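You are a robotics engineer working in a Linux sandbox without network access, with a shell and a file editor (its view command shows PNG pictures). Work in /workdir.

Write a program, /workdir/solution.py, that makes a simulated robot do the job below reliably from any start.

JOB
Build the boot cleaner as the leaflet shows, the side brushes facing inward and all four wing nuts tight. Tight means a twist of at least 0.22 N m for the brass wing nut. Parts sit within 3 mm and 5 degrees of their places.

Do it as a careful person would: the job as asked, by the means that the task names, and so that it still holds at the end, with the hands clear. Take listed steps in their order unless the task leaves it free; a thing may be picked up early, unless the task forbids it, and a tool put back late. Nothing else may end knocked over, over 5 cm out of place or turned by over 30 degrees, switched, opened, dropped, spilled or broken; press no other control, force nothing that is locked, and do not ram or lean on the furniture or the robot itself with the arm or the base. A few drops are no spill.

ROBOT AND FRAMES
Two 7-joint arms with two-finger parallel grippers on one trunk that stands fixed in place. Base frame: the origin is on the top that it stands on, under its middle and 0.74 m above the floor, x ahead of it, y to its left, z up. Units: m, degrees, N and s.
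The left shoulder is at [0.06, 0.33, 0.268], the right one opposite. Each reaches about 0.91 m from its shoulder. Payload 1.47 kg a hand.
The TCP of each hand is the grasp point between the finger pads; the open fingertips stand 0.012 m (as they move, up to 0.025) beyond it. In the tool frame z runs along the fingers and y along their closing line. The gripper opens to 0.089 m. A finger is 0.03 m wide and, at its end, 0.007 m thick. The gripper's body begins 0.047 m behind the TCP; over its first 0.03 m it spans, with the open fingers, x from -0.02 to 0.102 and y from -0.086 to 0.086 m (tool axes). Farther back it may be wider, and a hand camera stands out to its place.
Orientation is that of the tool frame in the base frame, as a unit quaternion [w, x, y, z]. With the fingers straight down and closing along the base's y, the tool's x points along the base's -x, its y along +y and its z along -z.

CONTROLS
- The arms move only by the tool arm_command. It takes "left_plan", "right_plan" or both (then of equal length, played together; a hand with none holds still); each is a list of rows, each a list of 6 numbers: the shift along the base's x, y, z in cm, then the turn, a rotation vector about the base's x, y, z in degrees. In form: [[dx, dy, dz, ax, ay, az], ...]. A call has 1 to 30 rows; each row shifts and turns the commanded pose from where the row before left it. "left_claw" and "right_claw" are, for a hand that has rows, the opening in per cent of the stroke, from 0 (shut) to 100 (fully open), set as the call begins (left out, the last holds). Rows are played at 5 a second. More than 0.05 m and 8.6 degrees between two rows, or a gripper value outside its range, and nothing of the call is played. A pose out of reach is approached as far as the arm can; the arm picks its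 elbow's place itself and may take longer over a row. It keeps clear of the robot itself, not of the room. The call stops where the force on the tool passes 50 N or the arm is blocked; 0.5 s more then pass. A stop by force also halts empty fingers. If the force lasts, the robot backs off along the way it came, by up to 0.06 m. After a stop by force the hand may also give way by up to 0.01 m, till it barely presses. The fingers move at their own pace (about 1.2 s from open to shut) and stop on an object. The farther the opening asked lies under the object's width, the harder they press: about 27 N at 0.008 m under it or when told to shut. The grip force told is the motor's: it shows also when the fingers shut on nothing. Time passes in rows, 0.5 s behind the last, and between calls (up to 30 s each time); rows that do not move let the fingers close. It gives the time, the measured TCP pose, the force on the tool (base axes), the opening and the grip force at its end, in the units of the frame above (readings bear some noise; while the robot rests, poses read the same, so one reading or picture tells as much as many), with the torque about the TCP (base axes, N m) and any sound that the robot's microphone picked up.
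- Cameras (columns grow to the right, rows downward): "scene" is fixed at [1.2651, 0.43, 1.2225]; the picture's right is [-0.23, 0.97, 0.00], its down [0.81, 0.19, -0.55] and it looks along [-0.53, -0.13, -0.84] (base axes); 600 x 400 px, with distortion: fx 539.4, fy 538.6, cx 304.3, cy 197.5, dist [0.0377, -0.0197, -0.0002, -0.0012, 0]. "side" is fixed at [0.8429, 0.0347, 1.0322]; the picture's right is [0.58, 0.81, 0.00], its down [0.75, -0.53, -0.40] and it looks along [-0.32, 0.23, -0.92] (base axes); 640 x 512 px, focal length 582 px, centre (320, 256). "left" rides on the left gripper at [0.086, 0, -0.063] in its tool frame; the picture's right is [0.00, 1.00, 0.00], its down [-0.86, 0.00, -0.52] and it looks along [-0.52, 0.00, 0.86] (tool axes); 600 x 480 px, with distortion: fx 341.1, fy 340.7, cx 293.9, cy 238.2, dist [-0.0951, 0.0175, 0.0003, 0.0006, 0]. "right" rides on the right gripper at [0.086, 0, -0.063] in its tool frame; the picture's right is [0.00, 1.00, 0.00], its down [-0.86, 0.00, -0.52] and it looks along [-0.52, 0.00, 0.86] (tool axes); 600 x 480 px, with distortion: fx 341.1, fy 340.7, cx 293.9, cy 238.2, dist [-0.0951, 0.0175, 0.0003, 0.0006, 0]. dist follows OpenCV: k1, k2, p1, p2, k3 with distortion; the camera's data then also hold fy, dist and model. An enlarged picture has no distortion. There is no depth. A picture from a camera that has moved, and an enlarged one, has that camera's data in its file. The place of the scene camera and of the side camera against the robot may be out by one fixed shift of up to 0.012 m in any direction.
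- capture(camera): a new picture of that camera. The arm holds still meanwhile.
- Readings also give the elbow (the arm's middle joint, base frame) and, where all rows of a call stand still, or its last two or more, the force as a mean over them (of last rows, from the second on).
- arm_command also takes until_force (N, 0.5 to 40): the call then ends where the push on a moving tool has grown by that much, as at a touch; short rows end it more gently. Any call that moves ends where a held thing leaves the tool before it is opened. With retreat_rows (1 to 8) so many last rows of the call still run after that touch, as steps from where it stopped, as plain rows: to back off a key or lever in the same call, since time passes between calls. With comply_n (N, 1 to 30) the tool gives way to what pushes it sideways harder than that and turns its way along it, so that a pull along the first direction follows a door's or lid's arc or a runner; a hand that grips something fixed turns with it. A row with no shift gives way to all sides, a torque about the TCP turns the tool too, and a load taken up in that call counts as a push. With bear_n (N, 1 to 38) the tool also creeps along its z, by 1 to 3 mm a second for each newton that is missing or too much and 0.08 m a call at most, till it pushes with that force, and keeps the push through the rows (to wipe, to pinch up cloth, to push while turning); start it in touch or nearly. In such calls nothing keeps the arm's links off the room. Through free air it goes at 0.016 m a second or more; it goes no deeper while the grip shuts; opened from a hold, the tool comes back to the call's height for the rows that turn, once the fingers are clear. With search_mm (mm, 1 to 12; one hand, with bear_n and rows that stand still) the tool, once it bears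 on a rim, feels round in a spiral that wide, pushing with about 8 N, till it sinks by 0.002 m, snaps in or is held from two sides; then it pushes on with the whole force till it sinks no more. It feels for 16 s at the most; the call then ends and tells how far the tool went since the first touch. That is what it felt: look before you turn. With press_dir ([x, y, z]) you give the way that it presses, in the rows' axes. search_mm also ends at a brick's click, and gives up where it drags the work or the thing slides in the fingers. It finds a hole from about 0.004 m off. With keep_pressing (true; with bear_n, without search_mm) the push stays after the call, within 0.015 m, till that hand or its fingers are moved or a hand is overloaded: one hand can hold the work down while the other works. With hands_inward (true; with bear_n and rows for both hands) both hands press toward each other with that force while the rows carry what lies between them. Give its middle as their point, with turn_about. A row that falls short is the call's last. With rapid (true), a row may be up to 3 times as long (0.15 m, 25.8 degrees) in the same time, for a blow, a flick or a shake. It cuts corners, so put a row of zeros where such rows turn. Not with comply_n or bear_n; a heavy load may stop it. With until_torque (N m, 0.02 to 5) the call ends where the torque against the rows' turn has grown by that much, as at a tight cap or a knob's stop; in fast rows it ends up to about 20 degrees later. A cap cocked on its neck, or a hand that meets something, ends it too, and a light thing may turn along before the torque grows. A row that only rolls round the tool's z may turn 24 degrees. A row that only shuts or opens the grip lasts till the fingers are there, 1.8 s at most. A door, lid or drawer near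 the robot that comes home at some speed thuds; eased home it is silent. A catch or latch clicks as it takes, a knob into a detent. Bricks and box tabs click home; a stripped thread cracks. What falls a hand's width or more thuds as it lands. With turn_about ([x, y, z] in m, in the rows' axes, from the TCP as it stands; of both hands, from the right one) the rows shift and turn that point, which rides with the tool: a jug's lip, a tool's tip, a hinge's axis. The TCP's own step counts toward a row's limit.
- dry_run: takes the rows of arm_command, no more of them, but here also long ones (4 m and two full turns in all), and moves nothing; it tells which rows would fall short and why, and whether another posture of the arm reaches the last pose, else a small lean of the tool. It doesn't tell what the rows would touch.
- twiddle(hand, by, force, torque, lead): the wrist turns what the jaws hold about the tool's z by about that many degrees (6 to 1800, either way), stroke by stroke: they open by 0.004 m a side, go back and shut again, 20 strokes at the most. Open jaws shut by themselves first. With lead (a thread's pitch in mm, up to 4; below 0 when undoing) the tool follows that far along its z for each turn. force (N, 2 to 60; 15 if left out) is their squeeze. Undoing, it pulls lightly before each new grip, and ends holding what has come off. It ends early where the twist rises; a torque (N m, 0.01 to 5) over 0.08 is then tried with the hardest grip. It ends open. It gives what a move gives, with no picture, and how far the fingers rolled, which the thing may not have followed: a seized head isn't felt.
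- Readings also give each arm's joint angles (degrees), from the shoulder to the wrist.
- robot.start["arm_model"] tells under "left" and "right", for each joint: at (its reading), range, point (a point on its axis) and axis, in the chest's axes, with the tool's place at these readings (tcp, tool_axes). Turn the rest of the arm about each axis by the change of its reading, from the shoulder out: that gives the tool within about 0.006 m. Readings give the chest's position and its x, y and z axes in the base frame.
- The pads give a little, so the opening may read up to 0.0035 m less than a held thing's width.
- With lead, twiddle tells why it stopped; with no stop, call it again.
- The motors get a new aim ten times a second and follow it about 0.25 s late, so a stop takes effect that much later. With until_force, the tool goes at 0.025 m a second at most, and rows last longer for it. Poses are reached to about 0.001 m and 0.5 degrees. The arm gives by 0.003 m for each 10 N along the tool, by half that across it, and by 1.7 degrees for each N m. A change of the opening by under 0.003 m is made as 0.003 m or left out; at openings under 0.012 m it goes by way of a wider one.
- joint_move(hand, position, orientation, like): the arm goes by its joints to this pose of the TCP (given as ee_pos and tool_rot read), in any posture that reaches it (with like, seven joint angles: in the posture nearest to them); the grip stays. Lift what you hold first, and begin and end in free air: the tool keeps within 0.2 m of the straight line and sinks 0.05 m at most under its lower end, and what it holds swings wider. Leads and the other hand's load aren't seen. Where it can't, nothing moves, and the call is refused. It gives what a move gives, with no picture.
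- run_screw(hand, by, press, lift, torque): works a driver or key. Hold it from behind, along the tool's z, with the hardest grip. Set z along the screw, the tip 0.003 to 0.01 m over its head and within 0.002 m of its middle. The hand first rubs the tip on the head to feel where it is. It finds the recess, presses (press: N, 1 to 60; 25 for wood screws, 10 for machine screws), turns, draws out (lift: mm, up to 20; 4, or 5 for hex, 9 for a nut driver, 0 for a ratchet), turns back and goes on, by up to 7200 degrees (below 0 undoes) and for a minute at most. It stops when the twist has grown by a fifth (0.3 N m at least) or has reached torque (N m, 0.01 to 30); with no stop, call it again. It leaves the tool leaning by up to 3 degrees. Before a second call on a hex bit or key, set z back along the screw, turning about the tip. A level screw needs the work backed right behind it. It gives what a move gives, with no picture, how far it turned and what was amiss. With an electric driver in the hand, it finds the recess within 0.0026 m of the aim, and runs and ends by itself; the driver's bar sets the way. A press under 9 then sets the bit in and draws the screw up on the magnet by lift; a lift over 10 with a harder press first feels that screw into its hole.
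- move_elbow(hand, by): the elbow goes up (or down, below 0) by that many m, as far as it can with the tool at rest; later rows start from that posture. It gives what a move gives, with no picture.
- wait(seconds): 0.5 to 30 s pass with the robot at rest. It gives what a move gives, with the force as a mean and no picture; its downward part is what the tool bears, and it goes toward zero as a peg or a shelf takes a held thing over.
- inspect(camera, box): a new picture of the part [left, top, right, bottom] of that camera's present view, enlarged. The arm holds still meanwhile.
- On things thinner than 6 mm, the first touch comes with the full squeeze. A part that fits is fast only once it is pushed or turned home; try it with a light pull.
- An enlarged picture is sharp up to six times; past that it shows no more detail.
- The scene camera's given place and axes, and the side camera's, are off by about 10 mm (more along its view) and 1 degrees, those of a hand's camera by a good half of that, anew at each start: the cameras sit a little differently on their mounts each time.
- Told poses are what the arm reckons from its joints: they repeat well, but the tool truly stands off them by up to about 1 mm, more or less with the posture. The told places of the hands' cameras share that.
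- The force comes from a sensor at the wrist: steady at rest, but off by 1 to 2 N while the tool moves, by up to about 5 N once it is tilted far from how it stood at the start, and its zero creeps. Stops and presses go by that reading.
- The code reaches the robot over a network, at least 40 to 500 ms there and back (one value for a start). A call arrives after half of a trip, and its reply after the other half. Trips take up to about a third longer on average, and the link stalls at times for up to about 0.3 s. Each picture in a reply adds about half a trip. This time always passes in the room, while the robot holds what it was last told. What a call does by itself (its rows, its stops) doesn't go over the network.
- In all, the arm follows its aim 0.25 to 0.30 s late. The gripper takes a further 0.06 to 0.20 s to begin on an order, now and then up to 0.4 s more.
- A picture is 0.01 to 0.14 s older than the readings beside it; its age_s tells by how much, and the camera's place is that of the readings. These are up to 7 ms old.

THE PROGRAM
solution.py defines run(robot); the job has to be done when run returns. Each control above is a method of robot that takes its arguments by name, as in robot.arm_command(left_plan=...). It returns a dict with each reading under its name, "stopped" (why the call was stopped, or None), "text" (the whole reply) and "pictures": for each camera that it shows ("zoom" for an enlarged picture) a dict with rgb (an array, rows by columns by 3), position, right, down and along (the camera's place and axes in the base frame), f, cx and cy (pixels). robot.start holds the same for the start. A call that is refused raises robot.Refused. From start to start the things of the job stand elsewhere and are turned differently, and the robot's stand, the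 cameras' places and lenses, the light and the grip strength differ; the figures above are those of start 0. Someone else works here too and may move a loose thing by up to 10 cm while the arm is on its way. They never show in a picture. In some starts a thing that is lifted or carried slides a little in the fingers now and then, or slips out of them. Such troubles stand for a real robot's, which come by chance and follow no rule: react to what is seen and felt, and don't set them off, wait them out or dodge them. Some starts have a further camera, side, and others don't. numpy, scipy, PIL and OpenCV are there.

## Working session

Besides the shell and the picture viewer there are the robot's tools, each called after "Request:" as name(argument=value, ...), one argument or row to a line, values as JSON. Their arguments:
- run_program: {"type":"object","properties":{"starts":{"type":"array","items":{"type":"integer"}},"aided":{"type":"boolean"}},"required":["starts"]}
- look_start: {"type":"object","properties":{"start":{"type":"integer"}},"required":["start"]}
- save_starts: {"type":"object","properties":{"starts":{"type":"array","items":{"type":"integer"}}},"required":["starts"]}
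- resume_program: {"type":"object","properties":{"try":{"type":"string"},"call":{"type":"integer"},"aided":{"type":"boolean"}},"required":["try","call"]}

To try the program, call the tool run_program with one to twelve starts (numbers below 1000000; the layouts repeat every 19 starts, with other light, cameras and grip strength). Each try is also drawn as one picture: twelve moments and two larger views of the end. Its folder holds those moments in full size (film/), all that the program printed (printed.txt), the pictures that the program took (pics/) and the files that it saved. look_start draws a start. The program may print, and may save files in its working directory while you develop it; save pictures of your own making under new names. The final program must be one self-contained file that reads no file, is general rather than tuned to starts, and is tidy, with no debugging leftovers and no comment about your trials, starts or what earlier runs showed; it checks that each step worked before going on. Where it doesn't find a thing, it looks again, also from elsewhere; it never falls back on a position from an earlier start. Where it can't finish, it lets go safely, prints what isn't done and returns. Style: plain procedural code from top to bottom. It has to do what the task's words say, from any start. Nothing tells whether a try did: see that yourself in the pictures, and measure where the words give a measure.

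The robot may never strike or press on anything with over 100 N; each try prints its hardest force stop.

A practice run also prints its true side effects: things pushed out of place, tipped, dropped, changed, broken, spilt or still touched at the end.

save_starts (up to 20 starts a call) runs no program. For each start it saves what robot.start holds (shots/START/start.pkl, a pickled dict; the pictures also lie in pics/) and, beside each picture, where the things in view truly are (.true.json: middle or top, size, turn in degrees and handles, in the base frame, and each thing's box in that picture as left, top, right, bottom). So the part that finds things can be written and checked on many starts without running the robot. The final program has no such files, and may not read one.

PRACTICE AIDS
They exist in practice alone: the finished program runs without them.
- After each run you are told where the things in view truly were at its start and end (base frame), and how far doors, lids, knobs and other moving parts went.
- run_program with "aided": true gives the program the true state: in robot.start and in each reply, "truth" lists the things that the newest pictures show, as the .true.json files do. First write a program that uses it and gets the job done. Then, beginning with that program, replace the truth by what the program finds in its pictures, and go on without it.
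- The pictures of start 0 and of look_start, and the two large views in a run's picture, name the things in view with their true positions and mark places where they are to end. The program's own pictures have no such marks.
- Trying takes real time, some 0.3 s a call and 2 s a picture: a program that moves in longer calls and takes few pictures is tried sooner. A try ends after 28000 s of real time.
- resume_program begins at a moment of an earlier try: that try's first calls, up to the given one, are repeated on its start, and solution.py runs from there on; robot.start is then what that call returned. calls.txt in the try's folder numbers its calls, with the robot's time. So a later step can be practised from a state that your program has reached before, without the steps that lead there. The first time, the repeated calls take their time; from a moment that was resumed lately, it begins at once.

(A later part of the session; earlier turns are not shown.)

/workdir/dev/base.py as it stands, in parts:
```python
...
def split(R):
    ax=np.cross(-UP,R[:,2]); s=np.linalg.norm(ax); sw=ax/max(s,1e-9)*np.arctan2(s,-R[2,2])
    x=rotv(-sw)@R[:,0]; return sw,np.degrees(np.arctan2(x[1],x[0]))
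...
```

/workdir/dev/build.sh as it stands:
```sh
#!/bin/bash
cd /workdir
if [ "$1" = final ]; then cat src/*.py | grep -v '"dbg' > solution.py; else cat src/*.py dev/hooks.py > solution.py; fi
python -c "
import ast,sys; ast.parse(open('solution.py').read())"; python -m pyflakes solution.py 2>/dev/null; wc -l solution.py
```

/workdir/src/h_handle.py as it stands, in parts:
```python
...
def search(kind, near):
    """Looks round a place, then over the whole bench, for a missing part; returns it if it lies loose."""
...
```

```bash
cd /workdir; cat src/g_plan.py src/i_nuts.py
```

```text
# ---------------------------------------------------------------- where the arm can go

def arm_at(angles):
    """Points and directions of the joint axes, and the tool's pose, at these joint angles."""
    arm, pose, points, axes = S["arm"], S["chest"], [], []
    for point, axis, turn in zip(arm["point"], arm["axis"], angles - arm["at"]):
        points.append(apply(pose, point))
        axes.append(pose[:3, :3] @ axis)
        rotation = spin(axis * turn)
        pose = pose @ frame(point - rotation @ point, rotation)
    return np.array(points), np.array(axes), pose @ frame(arm["tcp"], arm["tool_axes"].T)


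def wrist_angle(pose):
    return wrap(swing_and_yaw(pose)[1] - azimuth(pose))


def posture(pose):
    """The joint angles that reach a pose with the elbow up and well bent, or None."""
    angles, moving = np.array([-azimuth(pose), 10, 0, 95, 0, 75, wrist_angle(pose)]), [0, 1, 3, 4, 5, 6]
    for _ in range(16):
        points, axes, now = arm_at(angles)
        error = np.r_[pose[:3, 3] - now[:3, 3], 0.3 * np.radians(spin_of(pose @ inverse(now)))]
        if np.linalg.norm(error) < 0.001:
            return angles if 42 < angles[3] < 170 else None
        slopes = np.c_[np.cross(axes, now[:3, 3] - points), 0.3 * axes][moving]
        step = np.degrees(np.linalg.solve(slopes @ slopes.T + 1e-4 * np.eye(6), slopes @ error))
        angles[moving] += step * min(1, 25 / np.abs(step).max())
    return None


def within_reach(pose):
    """The pose, drawn toward the shoulder if the arm would have to stretch out straight for it."""
    poses = (frame(-back * toward(azimuth(pose))) @ pose for back in np.arange(0, 0.12, 0.01))
    return next((other for other in poses if reach_of(other) < 0.55 or posture(other) is not None), pose)


def stretch(pose):
    """How far the upper arm leans out for a pose; 180 where a joint's limit is near or the wrist isn't clear."""
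    angles = posture(pose)
    if angles is None or abs(angles[4]) > 140 or not 18 < angles[5] < 165:
        return 180
    points = arm_at(angles)[0]
    links = np.vstack([np.linspace(points[3], points[4], 9), points[6], apply(pose, -0.245 * UP)])
    clear = clearance((links[:, None] + 0.05 * BALL).reshape(-1, 3), S["wide heights"]) > 0
    return angles[1] if clear and max(abs(angles[6]), abs(wrist_angle(pose))) < 160 else 180


def reachable(pose, most=62):
    """Whether the arm gets there with its upper part steep enough to pass over the leaflet's stand."""
    return stretch(pose) < most


def cells(points):
    """Columns and rows in the height maps, which lie along the plate's axes with a cell to the millimetre."""
    return apply(inverse(S["plate"]), points)[..., :2] * 1000 + 700


def read_map(chart, points):
    columns, rows = np.clip(cells(points).round().astype(int), 0, 1399).T
    return chart[rows, columns]


def clearance(points, heights):
    return (points[:, 2] - read_map(heights, points)).min()


def chart_of(pieces):
    heights = np.zeros((1400, 1400), np.float32)
    for corners in sorted(pieces, key=lambda corners: corners[:, 2].max()):
        fill(heights, cells(corners), float(corners[:, 2].max()))
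    return heights


def map_heights(but=None):
    """Charts how high things stand, and how much free board there is round each place."""
    posts = [RING * radius + [x, y, 0.2] for x, y, radius in ((0, 0, 0.045), (*S["shoulder"][:2], 0.075))]
    S["fixtures"] = chart_of(posts + [apply(S["plate"], piece["corners"]) for piece in FURNITURE])
    pieces = [apply(pose, piece["corners"]) for kind, pose in known(but) for piece in KINDS[kind]["solids"]]
    heights = np.maximum(S["fixtures"], chart_of(pieces))
    S["props"] = morphed(heights, cv2.MORPH_ERODE, 7)
    leaflet = np.s_[830:1100, 450:970]
    heights[leaflet] = np.maximum(heights[leaflet], np.minimum(np.arange(270)[:, None] * 0.002, 0.29))
    S["heights"], S["wide heights"] = morphed(heights, cv2.MORPH_DILATE, 3), morphed(heights, cv2.MORPH_DILATE, 17)
    S["room"] = cv2.distanceTransform((np.abs(heights - BOARD_Z) < 0.002).astype(np.uint8), cv2.DIST_L2, 3) / 1000


@functools.lru_cache(None)
def hand_cloud(millimetres):
    """Points that fill the hand at an opening."""
    points = []
    for box in hand_boxes(millimetres / 1000):
        grids = [np.linspace(-half, half, int(half / 0.004) + 2) for half in box[3:]]
        points.append(box[:3] + list(itertools.product(*grids)))
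    return np.vstack(points)


def hand_at(pose, width):
    return apply(pose, hand_cloud(round(1000 * width)))


def hand_gap(pose, width):
    return clearance(hand_at(pose, width), S["heights"])


def reach_of(pose):
    return np.hypot(*(pose[:2, 3] - S["shoulder"][:2]))


def bulk(held, width):
    """Points of the hand and of what it holds."""
    pieces = [apply(held["pose"], piece["edges"][::2, :3]) for piece in KINDS[held["kind"]]["solids"]] if held else []
    return np.vstack([hand_cloud(round(1000 * width)), *pieces])


def aloft(pose, held=None):
    """The pose lifted till the hand and what it holds pass over the studs; drawn in a little if far out."""
    inward = toward(azimuth(pose)) * np.clip(reach_of(pose) - 0.68, 0, 0.03)
    return frame(UP * (0.158 - apply(pose, bulk(held, 0.05))[:, 2].min()) - inward) @ pose


def workable(pose, held=None):
    return reachable(pose, 69) and reachable(aloft(pose, held), 66)


# ---------------------------------------------------------------- choosing grips and places

def tilt_of(pose):
    return 180 - lean_of(pose)


def open_seats(kind):
    taken = [part["seat"] for part in S["fitted"] if part["kind"] == kind]
    return [seat for seat in STEPS[kind] if seat not in taken]


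def seat_pose(seat):
    return S["plate"] @ flat(np.array(seat[:3]) / 1000, seat[3])


def seat_for(held):
    """The seat and the tool pose that put a held part in its place, or None if this grip won't do."""
    kind = held["kind"]
    if not held["proper"]:
        return None
    for seat in sorted(open_seats(kind),
                       key=lambda seat: (abs(seat[0]), np.linalg.norm((seat_pose(seat) - held["tool"])[:3, 3]))):
        plans = []
        for turn in HANDLING[kind]["turns"]:
            goal = seat_pose(seat) @ flat((0, 0, 0), turn) @ inverse(held["pose"])
            if kind == "wing nut":
                if tilt_of(goal) > 10 or np.linalg.norm(held["pose"][:3, 3] - UP * 0.033) > 0.009:
                    return None
                goal = frame((0, 0, 0), fingers_down(azimuth(goal) + 90))
                goal[:3, 3] = seat_pose(seat)[:3, 3] - apply(goal, held["pose"][:3, 3])
                return {"cost": 0, "seat": seat, "tool": goal, "drop": 0}
            if tilt_of(goal) > 62:
                return None
            drop = max(0, 0.001 - hand_gap(goal, held["width"] + 0.007))
            cost = 8 * (drop / HANDLING[kind]["drop"]) ** 2 + abs(wrist_angle(goal)) / 100
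            plans.append({"cost": cost, "seat": seat, "tool": raised(goal, drop), "drop": drop})
        for plan in sorted(plans, key=lambda plan: plan["cost"]):
            if plan["drop"] <= HANDLING[kind]["drop"] and workable(plan["tool"], held):
                return plan
    return None


def spare_at(hand):
    """How far the fingers open to let go: only a little where one of them lies under the part."""
    return 0.014 if abs(hand[2, 1]) < 0.45 else 0.006


def rightings(held):
    """The turns in which a held part, let go on the board, comes to stand or at least nearer to it; the best first."""
    kind, lay, turns = held["kind"], lean_of(held["tool"] @ held["pose"]), []
    if kind in SMALL and not held["proper"]:
        return []
    for lean, side in itertools.product(HANDLING[kind]["leans"], (1, -1)):
        turn = spin(side * lean * (held["pose"][1, :3] if kind in SMALL else X))
        hand = laid(kind, turn, np.zeros(3), 0) @ inverse(held["pose"])
        if ((lean == 0 or lean < lay - 20) and tilt_of(hand) < (50 if lean < 12 else 70)
                and hand_at(hand, held["width"] + spare_at(hand))[:, 2].min() > -0.002 * (kind not in SMALL)):
            turns.append(turn)
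    return turns


def free_place(held, turn, drop):
    """A tool pose that sets a held part, so turned, on a free and handy part of the board."""
    kind = held["kind"]
    spots = apply(S["plate"], [[u, v, 0] for u in np.arange(-0.36, 0.37, 0.02) for v in np.arange(-0.16, 0.09, 0.02)])
    reach = np.hypot(*(spots - S["shoulder"])[:, :2].T)
    merits = (np.minimum(read_map(S["room"], spots), 0.055) - 0.3 * np.maximum(np.abs(reach - 0.53) - 0.1, 0)
              - 0.02 * np.linalg.norm(spots - tool()[:3, 3], axis=1))
    outline = np.vstack([piece["edges"][::3, :3] for piece in KINDS[kind]["solids"]])
    lying_nut = kind == "wing nut" and lean_of(turn) > 45
    for margin, spot in itertools.product((0.024, 0.014), spots[np.argsort(-merits)[:80]]):
        parts = [laid(kind, spin(UP * yaw) @ turn, spot, BOARD_Z) for yaw in range(0, 360, 15)]
        facing = [heading(part[:3, 2]) if lying_nut else swing_and_yaw(part @ inverse(held["pose"]))[1]
                  for part in parts]
        for number in np.argsort(np.abs(wrap(np.array(facing) - azimuth(parts[0])))):
            if read_map(S["room"], apply(parts[number], outline)).min() > margin:
                goal = parts[number] @ inverse(held["pose"])
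                lift = max(0, -hand_gap(goal, held["width"] + spare_at(goal)))
                if lift <= drop and workable(raised(goal, lift), held):
                    return raised(goal, lift)
    return None


def grip_choices(kind, pose):
    """Ways of holding the hand to a part, the plainest first: cost, yaw, pitch, roll, shift."""
    if kind == "sleeve" and lean_of(pose) < 45:
        yaws = [(heading(S["plate"][:3, 0]) + turn, 0) for turn in range(0, 360, 15)]
    else:
        along = heading(pose[:3, 1]) + 90 if kind == "wing nut" else heading(pose[:3, 2 * (kind == "sleeve")])
        yaws = [(along + turn, 90 - abs(turn % 180 - 90)) for turn in range(0, 360, 15)]
    rolls = (0,) if kind in SMALL else (0, 8, -8, 14, -14, 17, -17, 23, -23)
    choices = itertools.product(yaws, (0, 15, -15, 30, -30, 38, -38, 45, -45), rolls, HANDLING[kind]["shifts"])
    return sorted((abs(pitch) / 4 + abs(roll) + max(abs(shift) / 3, abs(shift) * 3 - 120) + min(askew, 105 - askew) / 3
                   + (wrap(yaw - azimuth(pose)) / 80) ** 2, yaw, pitch, roll, shift / 1000)
                  for (yaw, askew), pitch, roll, shift in choices
                  if askew <= HANDLING[kind]["askew"] * (abs(roll) < 10))


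def grip_on(kind, pose, yaw, pitch, roll, shift):
    """The grip with the hand so turned and as deep as there is room for; None if it would not hold."""
    handling, middle = HANDLING[kind], middle_of(kind, pose)
    turn = spin(toward(yaw) * roll) @ fingers_down(yaw, pitch)
    flip = 180 * (kind in REVERSIBLE and pose[:3, 2] @ turn[:, 2] > 0)
    pose = pose @ frame(KINDS[kind]["middle"], spin(Y * flip)) @ frame(-KINDS[kind]["middle"])
    points = apply(pose, np.vstack([piece["edges"][:, :3] for piece in KINDS[kind]["solids"]]))
    if kind == "top rail":
        points = points[np.abs((points - middle) @ toward(yaw) - shift) < 0.017]
    across, closing = points @ turn[:, 1], np.abs(turn[:, 1] @ pose[:3, :3])
    width = np.ptp(across) if len(points) else 1
    if width > 0.072:
        return None
    rolled = kind == "wing nut" and lean_of(pose) > 45 and closing[2] < 0.14 and 0.9 < closing[1] < 0.985
    proper = closing[2] < 0.1 if kind == "sleeve" else rolled or closing[1] > (0.97 if kind == "wing nut" else 0.995)
    usual = proper and lean_of(pose) < 45
    spot = apply(pose, np.array(handling["point"]) / 1000) if usual or proper and kind in SMALL else middle
    tips = apply(frame((0, 0, 0), turn), [[x, y, 0] for x in (-0.015, 0.015) for y in (-width / 2, width / 2)])
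    depth = (handling["depth"] / 1000 if usual else 0.014) + tips[:, 2].min()
    hand = frame(spot + toward(yaw) * shift + turn[:, 2] * (depth / -turn[2, 2] - tip_length(width)), turn)
    hand[:3, 3] += turn[:, 1] * ((across.min() + across.max()) / 2 - hand[:3, 3] @ turn[:, 1])
    options, shutting = [], [] if proper or kind != "top rail" else np.linspace(0.02, width, 4)
    gaps = [clearance(hand_at(hand, narrower), S["fixtures"]) for narrower in shutting]
    for extra, spare in ((0, 0.014), (3, 0.008), (30, 0.004)):
        gap = hand_gap(hand, width + spare) + tip_length(width + spare) - tip_length(width)
        lift = max(0, 0.002 - min([gap, *gaps]))
        options.append((extra + 1500 * lift, lift, spare))
    cost, lift, spare = min(options)
    hand = raised(hand, lift)
    local = apply(inverse(hand), points)
    padded = local[(np.abs(local[:, 0]) < 0.0125) & (local[:, 2] < tip_length(width) - 0.002), 1]
    if len(padded) < 4 or np.ptp(padded) < 0.6 * width:
        return None
    bare = max(0, max(padded.min() - local[:, 1].min(), local[:, 1].max() - padded.max()) - 0.001 - abs(roll) / 4000)
    hand = hand @ frame(Y * (padded.min() + padded.max()) / 2 * (bare == 0))
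    cost += 4000 * bare + 1000 * max(0, min(closing[1:]) - 0.12) if kind == "top rail" else 12000 * bare
    cost += 50000 * (width - np.ptp(padded)) * (kind == "wing nut" and proper and not rolled)
    return {"kind": kind, "cost": cost, "tool": hand, "pose": inverse(hand) @ pose, "width": np.ptp(padded),
            "opening": width + spare, "proper": proper and bare < (0.003 if rolled else 0.001)}


def squared(held):
    """The pose of a part in the hand once the pads have turned it flat against them and centred it."""
    pose, kind = held["pose"], held["kind"]
    middle, turn = middle_of(kind, pose), np.zeros(3)
    if kind == "sleeve":
        turn = np.cross(Y, pose[:3, 2]) * pose[1, 2] * held["proper"]
    elif held["proper"] or kind != "wing nut":
        number = 1 if held["proper"] else 1 + np.argmax(
            np.abs(pose[1, 1:3]) - 30 * np.abs(np.ptp(KINDS[kind]["corners"], axis=0)[1:] - held["width"]))
        turn = np.cross(pose[:3, number], Y) * np.sign(pose[1, number])
        turn *= np.arcsin(min(np.linalg.norm(turn), 1)) / (np.linalg.norm(turn) + 1e-9)
    return frame(middle * [1, 0, 1], spin(np.degrees(turn))) @ frame(-middle) @ pose


def choose_grip(kind, pose):
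    """The best grip: one that leads straight to the seat, else one that rights the part, else one that fetches it."""
    map_heights()
    best, least, lying = None, 500, lean_of(pose) > 45
    floor = 60 * (lying and kind != "sleeve")
    for cost, *choice in grip_choices(kind, pose):
        if cost + floor >= least:
            break
        held = grip_on(kind, pose, *choice)
        if not held:
            continue
        misses = sum(np.linalg.norm((other - held["tool"]) * [1, 1, 1, 25]) < 0.25 for other in S["misses"])
        cost += held["cost"] + 40 * misses
        if cost + (floor if held["proper"] else 60) >= least or not workable(held["tool"]):
            continue
        plan, turns = seat_for(held), rightings(dict(held, pose=squared(held))) if lying else []
        cost += 5 * max(0, stretch(held["tool"]) - 58)
        cost += plan["cost"] if plan else 60 + lean_of(turns[0]) / 3 if turns else 200
        if cost < least:
            best, least = held, cost
    return best


def view_of(point, aside=0):
    """A pose from which the camera looks down on a point, or on it from one side."""
    backs, tilts = (0.06, 0.03, 0.09, 0, 0.12, -0.03, 0.16), (20, 10, 30, 0, 40)
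    for turn, back, tilt in itertools.product((aside, -aside), backs, tilts):
        yaw = azimuth(frame(point)) + turn
        place = point - (back - 0.07 * bool(aside)) * toward(yaw)
        pose = frame([*place[:2], 0.19], fingers_down(yaw, tilt - 20 * bool(aside)))
        if reachable(pose):
            return pose
    return None


# ---------------------------------------------------------------- screwing the nuts on

def stroke(axis, z, angle, width, **options):
    """Sets the fingers, then rolls the hand about a stud while it moves over the stud and to a height."""
    count = int(abs(angle) / 23.5) + 1
    shift = 100 * (np.array([*axis[:2], z]) - tool()[:3, 3]) / count
    rows = [[0.0] * 6] * 3 + [[*shift.tolist(), 0.0, 0.0, angle / count]] * count
    return call("arm_command", left_plan=rows, left_claw=claw(width), **options)["stopped"]


def run_down(held, plan):
    """Spins a nut that rests on its stud down onto the rail, half a turn at a time."""
    stud, width = seat_pose(plan["seat"])[:3, 3], held["width"]
    about, first = (stud - tool()[:3, 3]) * [1, 1, 0], swing_and_yaw(tool())[1]
    stopped = call("arm_command", left_plan=[[0.0, 0.0, 0.0, 0.0, 0.0, -7.5]] * 24, bear_n=4, until_torque=0.2,
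                   turn_about=about.tolist())["stopped"]
    z, lowest, stops = tool()[2, 3], plan["tool"][2, 3] - 0.002, 0
    for _ in range(36):
        back = 90 + wrap(first - swing_and_yaw(tool())[1] - 90)
        stroke(stud, z, back, width - 0.009 if stopped else width + 0.014)
        z = max(z - 0.000625 * (not stopped), lowest)
        stopped = stroke(stud, z, -180, width - 0.009, until_torque=0.15)
        stops += bool(stopped)
        if stopped and z < lowest + 0.007 or stops > 3 or not squeezing():
            return


def twist():
    return S["reply"]["left_moment"][2]


def tighten(nut):
    """Takes a nut across its boss, where the wings can't slip, and turns it tight; tells whether it is."""
    stud = nut["pose"][:3, 3]
    yaw = azimuth(nut["pose"]) + (heading(nut["pose"][:3, 1]) - azimuth(nut["pose"]) + 50) % 180 - 50
    goal = frame(stud + UP * (0.004 + tip_length(0.017)), fingers_down(yaw))
    travel(raised(goal, 0.025), width=0.03)
    settle(raised(goal, 0.025))
    if sink(goal, 5) > 0.003:
        glide(raised(tool(), 0.04))
        return False
    idle = twist()
    grip(0.007)
    if not squeezing():
        vacate(nut)
    call("arm_command", left_plan=[[0.0, 0.0, 0.0, 0.0, 0.0, -3.0]] * 30, until_torque=0.25)
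    for _ in range(12):
        if twist() - idle > 0.4 or not squeezing():
            break
        call("arm_command", left_plan=[[0.0, 0.0, 0.0, 0.0, 0.0, -3.0]] * 2)
    tight = squeezing() and twist() - idle > 0.3
    nut["pose"] = flat(stud, swing_and_yaw(tool())[1] + 90)
    grip(0.03)
    glide(raised(tool(), 0.04))
    return tight


def tighten_all():
    """Tightens the nuts, with a fresh look at them after any that fails; returns how many stay slack."""
    slack = list(STEPS["wing nut"])
    for _ in range(6):
        for nut in [part for part in S["fitted"] if part["kind"] == "wing nut" and part["seat"] in slack]:
            if tighten(nut):
                slack.remove(nut["seat"])
        if not slack or not carry_out("wing nut"):
            break
    return len(slack)


# ---------------------------------------------------------------- the job

def build():
    """Works through the leaflet; returns what is left undone."""
    if not calibrate():
        return "everything: the base plate was not found"
    for kind in STEPS:
        if not carry_out(kind):
            return f"{len(open_seats(kind))} x {kind} and the steps after it"
    slack = tighten_all()
    return f"{slack} x tightening a wing nut" if slack else None


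def run(robot):
    start = robot.start
    arm = {name: np.array(value, float) for name, value in start["arm_model"]["left"].items()}
    chest = frame(start["chest position"], np.array(start["chest axes"]).T)
    S.update(robot=robot, reply=start, arm=arm, chest=chest, shoulder=apply(chest, arm["point"][0]),
             mount=np.zeros(6), fitted=[], loose=[], doubts=[], misses=[], searches=-1)
    park_right_arm()
    glide(at_height(tool(), 0.38))
    undone = build()
    glide(at_height(tool(), 0.3))
    print(f"Not done: {undone}." if undone else "The boot cleaner is built and its wing nuts are tight.")
```

```bash
cd /workdir; cat src/e_see.py; cat dev/hooks.py; cat dev/show.py dev/rl.py dev/ed.py
```

```text
# ---------------------------------------------------------------- fitting shapes to edges in pictures

def unhidden(points, eye, blockers):
    """Which points the eye sees past convex blockers, each given as (pose, planes)."""
    seen = np.ones(len(points), bool)
    for pose, planes in blockers:
        back = inverse(pose)
        at_eye = planes[:, :3] @ apply(back, eye) + planes[:, 3] + 0.0003
        at_point = apply(back, points) @ planes[:, :3].T + planes[:, 3] + 0.0003
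        crossing = at_eye / np.where(at_eye == at_point, 1e-12, at_eye - at_point)
        enters = np.where(at_point < at_eye, crossing, 0).max(1)
        leaves = np.where(at_point >= at_eye, crossing, 1).min(1)
        seen &= np.maximum(enters, 0) >= np.minimum(leaves, 1)
    return seen


def box_planes(box):
    return np.c_[np.vstack([np.eye(3), -np.eye(3)]), np.r_[-box[:3] - box[3:], box[:3] - box[3:]]]


def blockers_of(things):
    return [(pose, piece["planes"]) for kind, pose in things for piece in KINDS[kind]["solids"]]


def fingers_in(picture):
    return [(picture["tool"], box_planes(box)) for box in hand_boxes(picture["opening"])[:8]]


def outlining(edges, eye):
    """Which edge points lie on a crease that faces the eye, or on the outline."""
    sight = eye - edges[:, :3]
    one, other = (sight * edges[:, 6:9]).sum(1) > 0, (sight * edges[:, 9:12]).sum(1) > 0
    return np.where(edges[:, 12] > 0, one | other, one ^ other)


def visible_edges(picture, kind, pose, others=()):
    """The hard edges of a part that the picture shows, in the part's frame."""
    edges, eye = KINDS[kind]["edges"], picture["pose"][:3, 3]
    edges = edges[outlining(edges, apply(inverse(pose), eye))]
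    edges = edges[in_view(picture, project(picture, apply(pose, edges[:, :3])))]
    return edges[unhidden(apply(pose, edges[:, :3]), eye, blockers_of([(kind, pose), *others]) + fingers_in(picture))]


def edge_pixels(picture, edges, pose):
    """Pixels of edge points, their normals in the picture, and the pixels per mm there."""
    points = apply(pose, edges[:, :3])
    pixels = project(picture, points)
    along = project(picture, apply(pose, edges[:, :3] + 1e-4 * edges[:, 3:6])) - pixels
    normals = along[:, ::-1] * [1, -1] / (np.linalg.norm(along, axis=1)[:, None] + 1e-9)
    return pixels, normals, picture["lens"][0, 0] / 1000 / np.linalg.norm(points - picture["pose"][:3, 3], axis=1)


def strongest_steps(image, pixels, normals, reach, rising=False):
    """Along each normal, the offset of the strongest step in the image, and its strength."""
    offsets = np.arange(-reach - 1.5, reach + 1.6, 0.5)
    line = pixels[:, None] + normals[:, None] * offsets[:, None]
    across = (normals[:, ::-1] * [1, -1])[:, None]
    profile = sum(sample(image, line + k * across) for k in (-1.5, 0, 1.5)) / 3
    steps = profile[:, 4:] - profile[:, :-4]
    steps = steps if rising else np.linalg.norm(steps, axis=2)
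    offsets = offsets[2:-2]
    peak = (steps * np.exp(-0.5 * (offsets / reach) ** 2))[:, 1:-1].argmax(1) + 1
    before, top, after = (steps[np.arange(len(pixels)), peak + k] for k in (-1, 0, 1))
    shift = 0.25 * (before - after) / np.minimum(before - 2 * top + after, -1e-6)
    return offsets[peak] + np.clip(shift, -0.5, 0.5), top * (top >= np.maximum(before, after))


def fit_edges(pictures, kind, pose, axes, give, reaches, others=(), mount_give=np.zeros(6)):
    """Moves a part till its edges lie on those in the pictures.

    give tells how freely it may shift (mm) and turn (degrees) along the given axes, mount_give how
    freely the camera's mount may. Returns the pose and the share of its edges that were found.
    """
    pivot = frame(apply(pose, KINDS[kind]["solids"][0]["box"][:3]), axes[:3, :3])
    give, first_mount = np.r_[give, mount_give], S["mount"]
    free, change, share = np.flatnonzero(give), np.zeros(12), 0.0

    def placed(values):
        return nudged(pivot, values[:6]) @ inverse(pivot) @ pose

    def misfit(values):
        return np.concatenate([
            ((project(p, apply(placed(values), points), nudged(p["told"], first_mount + values[6:])) - found)
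             * normals).sum(1) / scale for p, points, found, normals, scale, _ in matches])

    for reach in reaches:
        matches, now = [], placed(change)
        for picture in pictures:
            picture["pose"] = nudged(picture["told"], first_mount + change[6:])
            edges = visible_edges(picture, kind, now, others)
            outline = kind == "plate" and reach > 3
            if outline:
                edges = edges[edges[:, 2] < 0.001]
            if len(edges) < 8:
                continue
            pixels, normals, scale = edge_pixels(picture, edges, now)
            normals *= np.sign(((pixels - project(picture, now[:3, 3])) * normals).sum(1) + 1e-9)[:, None]
            offsets, strength = strongest_steps(picture["warmth" if outline else "tones"], pixels, normals,
                                                max(1.5, reach * np.median(scale)), outline)
            matches.append((picture, edges[:, :3], pixels + normals * offsets[:, None], normals, scale, strength))
        if not matches:
            return pose, 0.0
        clear = np.clip(np.concatenate([match[5] for match in matches]) / 0.08 - 0.3, 0, 1)
        for _ in range(3):
            errors = misfit(change)
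            slopes = np.column_stack([(misfit(change + 0.02 * np.eye(12)[k]) - errors) / 0.02 for k in free])
            weights = clear / (1 + (errors / max(0.2, reach / 3)) ** 2) * 150 * len(matches) / len(errors)
            change[free] -= np.linalg.solve(slopes.T * weights @ slopes + np.diag(give[free] ** -2.0),
                                            slopes.T * weights @ errors + change[free] / give[free] ** 2)
        tolerance = np.maximum(0.5, 0.7 / np.concatenate([match[4] for match in matches]))
        share = np.mean(clear * (np.abs(misfit(change)) < tolerance))
    S["mount"] = first_mount + change[6:]
    for picture in pictures:
        picture["pose"] = nudged(picture["told"], S["mount"])
    return placed(change), share


# ======== DEV HOOKS
import pickle as _pk, sys as _sys, copy as _cp, traceback as _tb, time as _tm
_L = {"pics": [], "ev": [], "n": 0, "truth": []}
_f = open("dev.txt", "w")
np.set_printoptions(precision=1, suppress=True, linewidth=200)
def _log(*a):
    print(f"[{_L['n']} {S['reply']['time_s']:.0f}]", *a, file=_f); _f.flush()
def _uv(p): return apply(inverse(S["plate"]), p) * 1e3 if S.get("plate") is not None else p * 1e3
def _stack(): 
    f = _sys._getframe(2); o = []
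    while f:
        if f.f_code.co_name not in ("w", "run", "build", "carry_out", "_run", "call", "<listcomp>") and "S" in f.f_globals: o.append(f.f_code.co_name)
        f = f.f_back
    return o
_call = call
def call(control, **a):
    _L["n"] += 1
    try: r = _call(control, **a)
    except Exception as e:
        _log("REFUSED", control, str(e)[:200], _stack()); raise
    if r.get("stopped"):
        t = r["stopped"]; t = "touch" if "as much as was asked" in t else "torque" if "torque grew" in t else "STOP " + t[:110]
        _log("   ", t, _stack()[:3], _uv(tool()[:3, 3]), "F", S["reply"]["left_ft_force"], "M", S["reply"]["left_moment"][2])
    _q = S["reply"]["left_joint angles"]
    if control == "arm_command" and (abs(_q[2]) > 45 or _q[1] > 64): _log("ELBOW", _q, S["reply"]["left_elbow"], _stack()[:3], _uv(tool()[:3, 3]))
    if _stack()[:1] == ["tighten"]: _log("    turn", f"yaw {swing_and_yaw(tool())[1]:.1f} M {S['reply']['left_moment'][2]} o {opening()} G {S['reply']['left_gripper_force']}", r["text"][:300].replace("\n"," ") if r.get("stopped") else "")
    if control == "capture":
        _L["truth"] = r.get("truth") or []
        _L["pics"].append(dict(n=_L["n"], cam=a["camera"], stack=_stack(), tool=tool(), opening=opening(), truth=_L["truth"], q=S["reply"]["left_joint angles"],
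            S=_cp.deepcopy({k: S.get(k) for k in ("mount", "plate", "wood", "loose", "fitted")}), held=_cp.deepcopy(_L.get("held"))))
    return r
def _tp(t):
    n=t['name']; c=np.array(t['centre']); y=t['yaw']
    return {'spacer sleeve':'sleeve','brass wing nut':'wing nut'}.get(n,n),c,y,t['tilt']
def _err(kind, pose):
    T = [x for x in map(_tp, _L["truth"]) if x[0] == kind]
    if not T: return ""
    m = middle_of(kind, pose); _, c, y, t = min(T, key=lambda x: np.linalg.norm(x[1] - m))
    return f"err {(m-c)*1e3} yaw {(heading(pose[:3,1])-y+90)%180-90:.1f} lean {lean_of(pose):.0f}/{t}"
def _hook(name, show):
    fn = globals()[name]
    def w(*a, **k):
        if name in ("fit", "still_held"): _L["held"] = a[0]
        t0 = _tm.process_time()
        r = fn(*a, **k)
        if name == "fit": _L["held"] = None
        try:
            t = show(r, *a)
            if t is not None: _log(name, t, f"cpu{_tm.process_time()-t0:.0f}" if _tm.process_time()-t0 > 4 else "")
        except Exception as e: _log("hook", name, repr(e))
        return r
    globals()[name] = w
def _h(h): return h and f"pitch {np.degrees(np.arcsin(h['tool'][2,0])):.0f} roll {np.degrees(np.arcsin(h['tool'][2,1])):.0f} yaw {wrap(swing_and_yaw(h['tool'])[1]-azimuth(h['tool'])):.0f} w {h['width']*1e3:.1f} proper {h['proper']} at {h['pose'][:3,3]*1e3}"
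def _p(p): return p and f"{p['kind']} {_uv(middle_of(p['kind'], p['pose'])).round()} lean {lean_of(p['pose']):.0f}"
def _stock(): return " ".join(f"{p['kind'][:2]}{_uv(p['pose'][:3,3])[:2].round().astype(int)}".replace(' ',',').replace(',,',',') for p in S["loose"])
_hook("calibrate", lambda r: f"{r} {S['mount']} " + _stock())
_hook("search", lambda r, k, n: f"{k} near {_uv(n).round()} -> {_p(r)} missing {missing(k)}")
_hook("located", lambda r, pics, part: f"{part['kind']} " + (f"{_uv(middle_of(part['kind'], r))} {_err(part['kind'], r)}" if r is not None else "NONE") + f" sc {S['dbg'][1]*100} cl {np.ravel(S['dbg'][2])*100}")
_hook("approach", lambda r, part: None if r[1] else f"NOGRIP {_p(part)} -> {_p(r[0])}")
_hook("take", lambda r, part, h: f"{'ok' if r else 'MISSED'} {_p(part)} -> {_h(h)} F {S['reply']['left_gripper_force']}")
_hook("still_held", lambda r, h: f"{r} {h['pose'][:3,3]*1e3} {_err(h['kind'], tool() @ h['pose'])} o {opening()} sc {S['dbg'][1]*100}")
_hook("sink", lambda r, g, f: f"{f} left {r*1e3:.1f} at {_uv(tool()[:3,3])}")
_hook("offer", lambda r, h: r and f"{r['seat']} drop {r['drop']*1e3:.0f}" or "FAILED")
_hook("put_down", lambda r, h: f"{_p(r)} tilt {tilt_of(tool()):.0f}")
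_hook("check_seat", lambda r, pic, k, s: None if _stack()[:1] == ["take_stock"] and s in open_seats(k) and S['dbg2'][0][0] < 0.05 else f"{'EMPTY' if s in open_seats(k) else 'full'} {k} {s} {_err(k, seat_pose(s))} cl {S['dbg2'][0]*100} d {S['dbg2'][1]:.2f}")
_hook("carry_out", lambda r, k: f"{k} {r}")
_hook("run_down", lambda r, h, p: f"z {(tool()[2,3]-p['tool'][2,3])*1e3:.1f} M {twist()}")
_hook("tighten", lambda r, n: f"{r}")
_hook("stroke", lambda r, ax, z, an, *a: f"{(tool()[:3,3]-[*ax[:2],z])*1e3} z {z*1e3:.1f} o {opening()} M {twist()} F {S['reply']['left_ft_force']}" if an < 0 else None)
_run = run
_hook("lower", lambda r, g, *a: f"{r} short {(tool()-g)[:3,3]*1e3} q {S['reply']['left_joint angles']}" if _stack()[:1] == ["take"] and (abs((tool()-g)[2,3]) > 0.0015 or S['reply']['left_joint angles'][1] > 58) else None)
def run(robot):
    try: _run(robot)
    except Exception: print(_tb.format_exc()[-700:]); print(_tb.format_exc(), file=_f)
    _pk.dump(_L["pics"], open("log.pkl", "wb")); _f.close()
    print("calls", _L["n"], "time", S["reply"]["time_s"], "cpu", round(_tm.process_time()))
"""show.py RUNGLOB [pattern|-] [nmin nmax] : compact view of dev.txt"""
import sys,re,glob
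pat=sys.argv[2] if len(sys.argv)>2 and sys.argv[2]!='-' else None
if pat=='bad': pat='STOP|MISSED|NOGRIP|FAILED|EMPTY|search|NONE|hook|REFUSED|False$|Error'
lo,hi=(int(sys.argv[3]),int(sys.argv[4])) if len(sys.argv)>4 else (0,1e9)
W=int(sys.argv[5]) if len(sys.argv)>5 else 150
for f in sorted(glob.glob(f'/workdir/runs/{sys.argv[1]}/dev.txt'),key=lambda f:(f.split('/')[-2][:3],int(re.findall(r'start(\d+)',f)[0]))):
    print('==',f.split('/')[-2]); prev=''
    for l in open(f):
        l=l.rstrip(); m=re.match(r'\[(\d+) ',l)
        if not m: print(l); continue
        p,prev=prev,l
        if 'EMPTY' in l and not re.search(r'\] (offer|run_down)',p):
            c=re.search(r'cl \[ *(-?[\d.]+)',l)
            if float(c.group(1))<20: continue
        if not lo<=int(m.group(1))<=hi or pat and not re.search(pat,l): continue
        l=re.sub(r'STOP stopped in row \d+ \(left hand\): ','STOP ',l); l=l.replace('; the commanded pose is now the measured one','').replace("'",'')
        l=re.sub(r'\[ +','[',re.sub(r' +',' ',l)); l=re.sub(r'\.(?=[ \]])','',l)
        print(l[:W])
"""loader for hook logs"""
import pickle,glob,json,cv2,numpy as np,sys,time
from data import source,montage,overlay,evim
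exec(source('abcdefghi')); g=globals(); np.set_printoptions(precision=1,suppress=True,linewidth=200)
_st=pickle.load(open('/workdir/shots/0/start.pkl','rb'))
S.update(doubts=[],misses=[],searches=-1,arm={k:np.array(v,float) for k,v in _st['arm_model']['left'].items()},chest=frame(_st['chest position'],np.array(_st['chest axes']).T),shoulder=np.array([.06,.33,.268]))
def entries(pat):
    for f in sorted(glob.glob(f'/workdir/runs/{pat}/log.pkl')):
        L=pickle.load(open(f,'rb')); d=f[:-8]; names=sorted((x[:-4] for x in glob.glob(d+'/pics/*.png') if not x.split('/')[-1].startswith('000')),key=lambda x:int(x.split('/')[-1].split('_')[0]))
        for i,e in enumerate(L): e['dir']=d; e['file']=names[i]; e['run']=d.split('/')[-1]; e['prev']=L[i-1]; e['last']=L[-1]; e['all']=L; yield e
def load(e,ev=True):
    b=e['file']; p=json.load(open(b+'.json')); p['rgb']=cv2.imread(b+'.png')[:,:,::-1].copy()
    S.update({k:v for k,v in e['S'].items()})
    if S.get('wood') is None: S.update({k:e['last']['S'][k] for k in('mount','wood','plate')})
    R=Rotation.from_matrix(e['tool'][:3,:3]).as_quat()
    S['reply']={'left_ee_pos':e['tool'][:3,3],'left_tool_rot':[R[3],*R[:3]],'left_opening':e['opening'],'left_gripper_force':25,'left_joint angles':e['q']}
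    q=prepared(p); q['rgb']=np.clip(np.exp(q['tones'])-15,0,255).astype(np.uint8); q['e']=e
    return add_evidence(q) if ev else q
def get(run,n): return [e for e in entries(run) if e['n']==n][0]
def label(im,t): im=np.ascontiguousarray(im); cv2.putText(im,t,(4,16),0,.55,(255,0,0),2); return im
def truths(e,kind): return [t for t in e['truth'] if {'spacer sleeve':'sleeve','brass wing nut':'wing nut'}.get(t['name'],t['name'])==kind]
def uv(p): return apply(inverse(S['plate']),p)*1e3
def ed(name,*pairs):
    import glob
    f=glob.glob(f'/workdir/src/{name}*.py')[0] if len(name)==1 else name; s=open(f).read()
    for a,b in zip(pairs[::2],pairs[1::2]):
        assert s.count(a)==1,(name,s.count(a),a[:80]); s=s.replace(a,b)
    open(f,'w').write(s)
```

Request:
resume_program(
  try="031_start174",
  call=127,
)

```text
start 174: the program ran to its end; ended at 221 s after 12 calls; force stops 0; side effects: none; picture: runs/032_start174/film.png
truly, at the start (base frame, m): sole brush middle [0.385, 0.223, 0.03], turned 45.0 degrees; sole brush middle [0.292, 0.207, 0.03], turned 48.0 degrees; sole brush middle [0.654, 0.491, 0.03], turned 45.0 degrees; sole brush middle [0.698, 0.535, 0.03], turned 45.0 degrees; side brush middle [0.291, 0.128, 0.029], turned 45.0 degrees; top rail middle [0.243, 0.08, 0.021], turned 45.0 degrees; side brush middle [0.706, 0.624, 0.029], turned -125.0 degrees; top rail middle [0.797, 0.634, 0.021], turned 45.0 degrees; spacer sleeve middle [0.559, 0.204, 0.034], turned 142.0 degrees; spacer sleeve middle [0.431, 0.053, 0.034], turned 88.0 degrees; spacer sleeve middle [0.742, 0.375, 0.034], turned 103.0 degrees; spacer sleeve middle [0.774, 0.453, 0.034], turned -153.0 degrees; brass wing nut middle [0.817, 0.389, 0.017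], turned -157.0 degrees; brass wing nut middle [0.521, 0.085, 0.017], turned 173.0 degrees; brass wing nut middle [0.843, 0.435, 0.017], turned 165.0 degrees; brass wing nut middle [0.699, 0.273, 0.017], turned 47.0 degrees
truly, at the end (base frame, m): sole brush middle [0.455, 0.151, 0.024], turned -78.0 degrees; sole brush middle [0.292, 0.207, 0.03], turned 48.0 degrees; sole brush middle [0.654, 0.491, 0.03], turned 45.0 degrees; sole brush middle [0.698, 0.535, 0.03], turned 45.0 degrees; side brush middle [0.291, 0.128, 0.029], turned 45.0 degrees; top rail middle [0.243, 0.08, 0.021], turned 45.0 degrees; side brush middle [0.706, 0.624, 0.029], turned -125.0 degrees; top rail middle [0.797, 0.634, 0.021], turned 45.0 degrees; spacer sleeve middle [0.559, 0.204, 0.034], turned 142.0 degrees; spacer sleeve middle [0.431, 0.053, 0.034], turned 88.0 degrees; spacer sleeve middle [0.742, 0.375, 0.034], turned 103.0 degrees; spacer sleeve middle [0.774, 0.453, 0.034], turned -153.0 degrees; brass wing nut middle [0.817, 0.389, 0.017], turned -157.0 degrees; brass wing nut middle [0.521, 0.085, 0.017], turned 173.0 degrees; brass wing nut middle [0.843, 0.435, 0.017], turned 165.0 degrees; brass wing nut middle [0.699, 0.273, 0.017], turned 47.0 degrees
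[0.4684, 0.1128, 0.0495] 0.0428 [-0.13656701 -0.83015168 -0.54055309]
```

```bash
cd /workdir; ls runs | tail -5; ls runs/032_start174/pics; head -5 solution.py; wc -l solution.py
```

```text
031_start183
031_start184
031_start186
031_start188
032_start174
156_scene.json
156_scene.png
157_zoom.json
157_zoom.png
158_left.json
158_left.png
161_scene.json
161_scene.png
162_zoom.json
162_zoom.png
163_left.json
163_left.png
165_scene.json
165_scene.png
166_zoom.json
166_zoom.png
167_left.json
167_left.png
import numpy as np, cv2
from scipy.spatial.transform import Rotation
def run(robot):
    r=robot.start
    def shot():
13 solution.py
```

```bash
cd /workdir; cp solution.py tmp/probe174.py; dev/build.sh final; python - <<'E'
import cv2,numpy as np
d='runs/032_start174/pics/'
z=[cv2.resize(cv2.imread(d+f'{n}_zoom.png'),(500,400)) for n in (157,162,166)]
l=[cv2.resize(cv2.imread(d+f'{n}_left.png'),(500,400)) for n in (158,163,167)]
cv2.imwrite('tmp/m.png',np.vstack([np.hstack(z),np.hstack(l)]))
E
python dev/show.py '031_start174' - 90 200 190
```

```text
1635 solution.py
== 031_start174
[95 155] take ok sole brush [-201 -0 6] lean 97 -> pitch 0 roll 14 yaw -24 w 44.5 proper False at [0.2 21 21.1] F 27.3
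[95 155] offer FAILED
[102 169] sink 3 left 0.3 at [-208.6 -114.4 31 ]
[106 175] put_down sole brush [-200 -99 19] lean 34 tilt 56
[116 190] located sole brush [-194.5 -86.5 7.3] sc [201.3 188 ] cl [56.4 80 65.9 60.2]
[121 201] take ok sole brush [-194 -86 7] lean 90 -> pitch -15 roll 0 yaw 38 w 42.8 proper False at [3.8 21 28.9] F 23.7
[121 201] offer FAILED
[127 213] sink 3 left -0.1 at [-208.9 -121.9 32.8]
[130 217] ELBOW [41.8, 68.0, -6.4, 44.7, -14.0, 121.3, 58.0] [0.2809, 0.14, 0.3299] [glide, put_down, fit] [-216.1 -154.9 60.8]
[131 219] ELBOW [42.2, 65.0, -7.1, 42.1, -14.9, 126.7, 55.8] [0.277, 0.142, 0.3448] [glide, put_down, fit] [-216.4 -155.2 110.9]
[131 219] put_down sole brush [-200 -99 17] lean 34 tilt 57
[140 233] located sole brush [-192.8 -84.4 7.3] sc [208.7 212 ] cl [59.3 77.5 69.6 66.7]
[145 245] take ok sole brush [-193 -84 7] lean 90 -> pitch -15 roll 0 yaw 35 w 43.2 proper False at [4.5 21 28.1] F 25.3
[145 245] offer FAILED
[151 257] sink 3 left 0.7 at [-208.7 -121.6 33.7]
[154 260] ELBOW [43.9, 68.7, -12.4, 44.1, -9.4, 121.4, 55.7] [0.278, 0.136, 0.3271] [glide, put_down, fit] [-216.1 -154.7 61.1]
[155 263] ELBOW [44.1, 65.4, -13.0, 42.0, -10.6, 126.5, 53.7] [0.2748, 0.1381, 0.3439] [glide, put_down, fit] [-215.8 -154.7 111.8]
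[155 263] put_down sole brush [-200 -100 18] lean 34 tilt 57
[167 280] located sole brush [-191.7 -85.9 7.5] sc [196.9 189.9] cl [46.5 75.6 55.4 70.3]
[173 289] located sole brush [-191.8 -85.9 7.8] sc [194.4 184.6] cl [46.3 75.3 53.8 70.9 38.2 76.3]
[180 304] take ok sole brush [-192 -86 8] lean 90 -> pitch 0 roll 23 yaw 34 w 46.0 proper False at [45 21 23.3] F 22.5
[180 304] offer FAILED
[188 320] sink 3 left -0.1 at [-228.6 -113.5 31.3]
[192 326] put_down sole brush [-180 -120 18] lean 34 tilt 56
```

View /workdir/tmp/m.png

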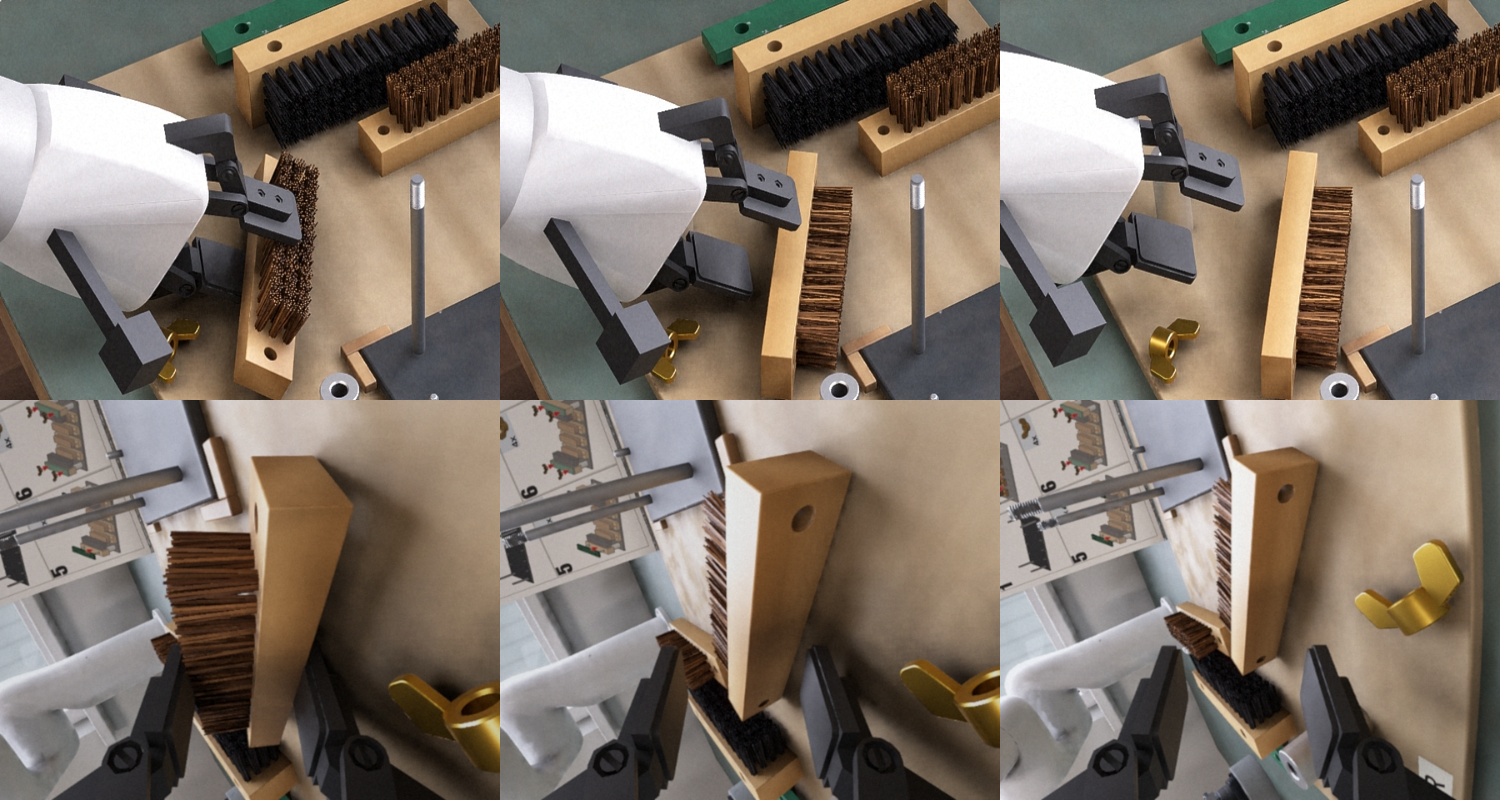

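```bash
cd /workdir; python - <<'E'
import glob,re
for f in sorted(glob.glob('runs/0[23]*/dev.txt')):
    L=open(f).read().split('\n'); out=[]
    for i,l in enumerate(L):
        m=re.search(r'put_down (sole brush|side brush|top rail|sleeve) .* lean (\d+) tilt (\d+)',l)
        if m:
            nx=next((x for x in L[i+1:] if ' take ' in x and m.group(1) in x),'')
            sk=next((x for x in L[:i][::-1] if ' sink ' in x),'')
            tk=next((x for x in L[:i][::-1] if ' take ' in x),'')
            n=re.search(r'lean (\d+)',nx); z=re.search(r'at \[(.*?)\]',tk)
            out.append(f"{m.group(1)[:4]} {l.split()[0][1:]} {m.group(2)}/{m.group(3)} z{z and z.group(1).split()[-1]} left{re.search(r'left (\S+)',sk).group(1)}->{n and n.group(1)}")
    if out: print(f.split('/')[1], ' | '.join(out))
E
```

```text
020_start117 sole 135 0/15 z20.4 left4.8->0
020_start129 side 427 0/15 z33.2 left6.8->0
020_start131 top  416 0/15 z36.5 left5.2->0
023_start119 top  410 1/38 z32.7 left1.0->0
024_start122 top  407 0/38 z33.5 left0.8->0
025_start131 top  417 0/38 z32. left1.5->0
027_start134 top  403 1/38 z34.6 left1.0->0
027_start135 slee 282 90/0 z19. left4.3->90
027_start136 sole 154 0/15 z21. left5.0->0 | top  482 1/38 z31.8 left0.4->0
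027_start140 top  522 0/38 z32.3 left0.7->0
027_start141 top  459 0/38 z32.8 left0.9->0
027_start142 top  428 1/38 z31.8 left0.6->0
027_start143 top  414 0/38 z32.6 left1.7->0
027_start145 top  471 0/38 z32.2 left1.3->0
027_start146 top  396 0/38 z33.4 left1.5->0
027_start148 top  492 0/38 z32.6 left0.8->0
027_start150 top  440 0/38 z32.7 left0.3->0
029_start153 top  407 0/38 z32.6 left1.3->0
031_start173 top  550 1/38 z32.1 left0.3->0
031_start174 sole 79 107/17 z20.8 left4.7->97 | sole 106 34/56 z21.1 left0.3->90 | sole 131 34/57 z28.9 left-0.1->90 | sole 155 34/57 z28.1 left0.7->90 | sole 192 34/56 z23.3 left-0.1->90 | sole 223 34/57 z20.1 left1.6->90 | sole 252 34/58 z29.8 left0.3->90 | sole 279 34/57 z28.3 left2.1->90 | sole 307 34/57 z24.4 left2.0->90 | sole 337 34/57 z25.6 left2.8->90 | sole 365 34/57 z28.2 left1.7->90 | sole 406 34/57 z24.9 left2.2->90 | sole 444 34/57 z24.3 left2.2->91 | sole 472 34/57 z26.1 left1.9->91 | sole 550 34/56 z32. left1.6->0 | sole 644 0/15 z20.5 left3.6->0 | slee 778 100/15 z19.7 left-0.5->90 | slee 806 12/63 z25.4 left7.4->0
031_start176 top  474 0/38 z32.1 left0.8->0
031_start178 top  449 1/38 z32.9 left1.0->0
031_start179 top  485 1/38 z33.1 left0.6->0
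031_start180 top  431 1/39 z32.3 left1.7->0
031_start181 top  464 1/38 z32.4 left1.1->0
031_start183 top  449 1/38 z33.1 left1.4->0
031_start184 top  482 1/38 z32. left0.6->0
031_start186 top  496 1/38 z33.2 left1.3->0
031_start188 top  461 0/38 z32.3 left1.0->0
```

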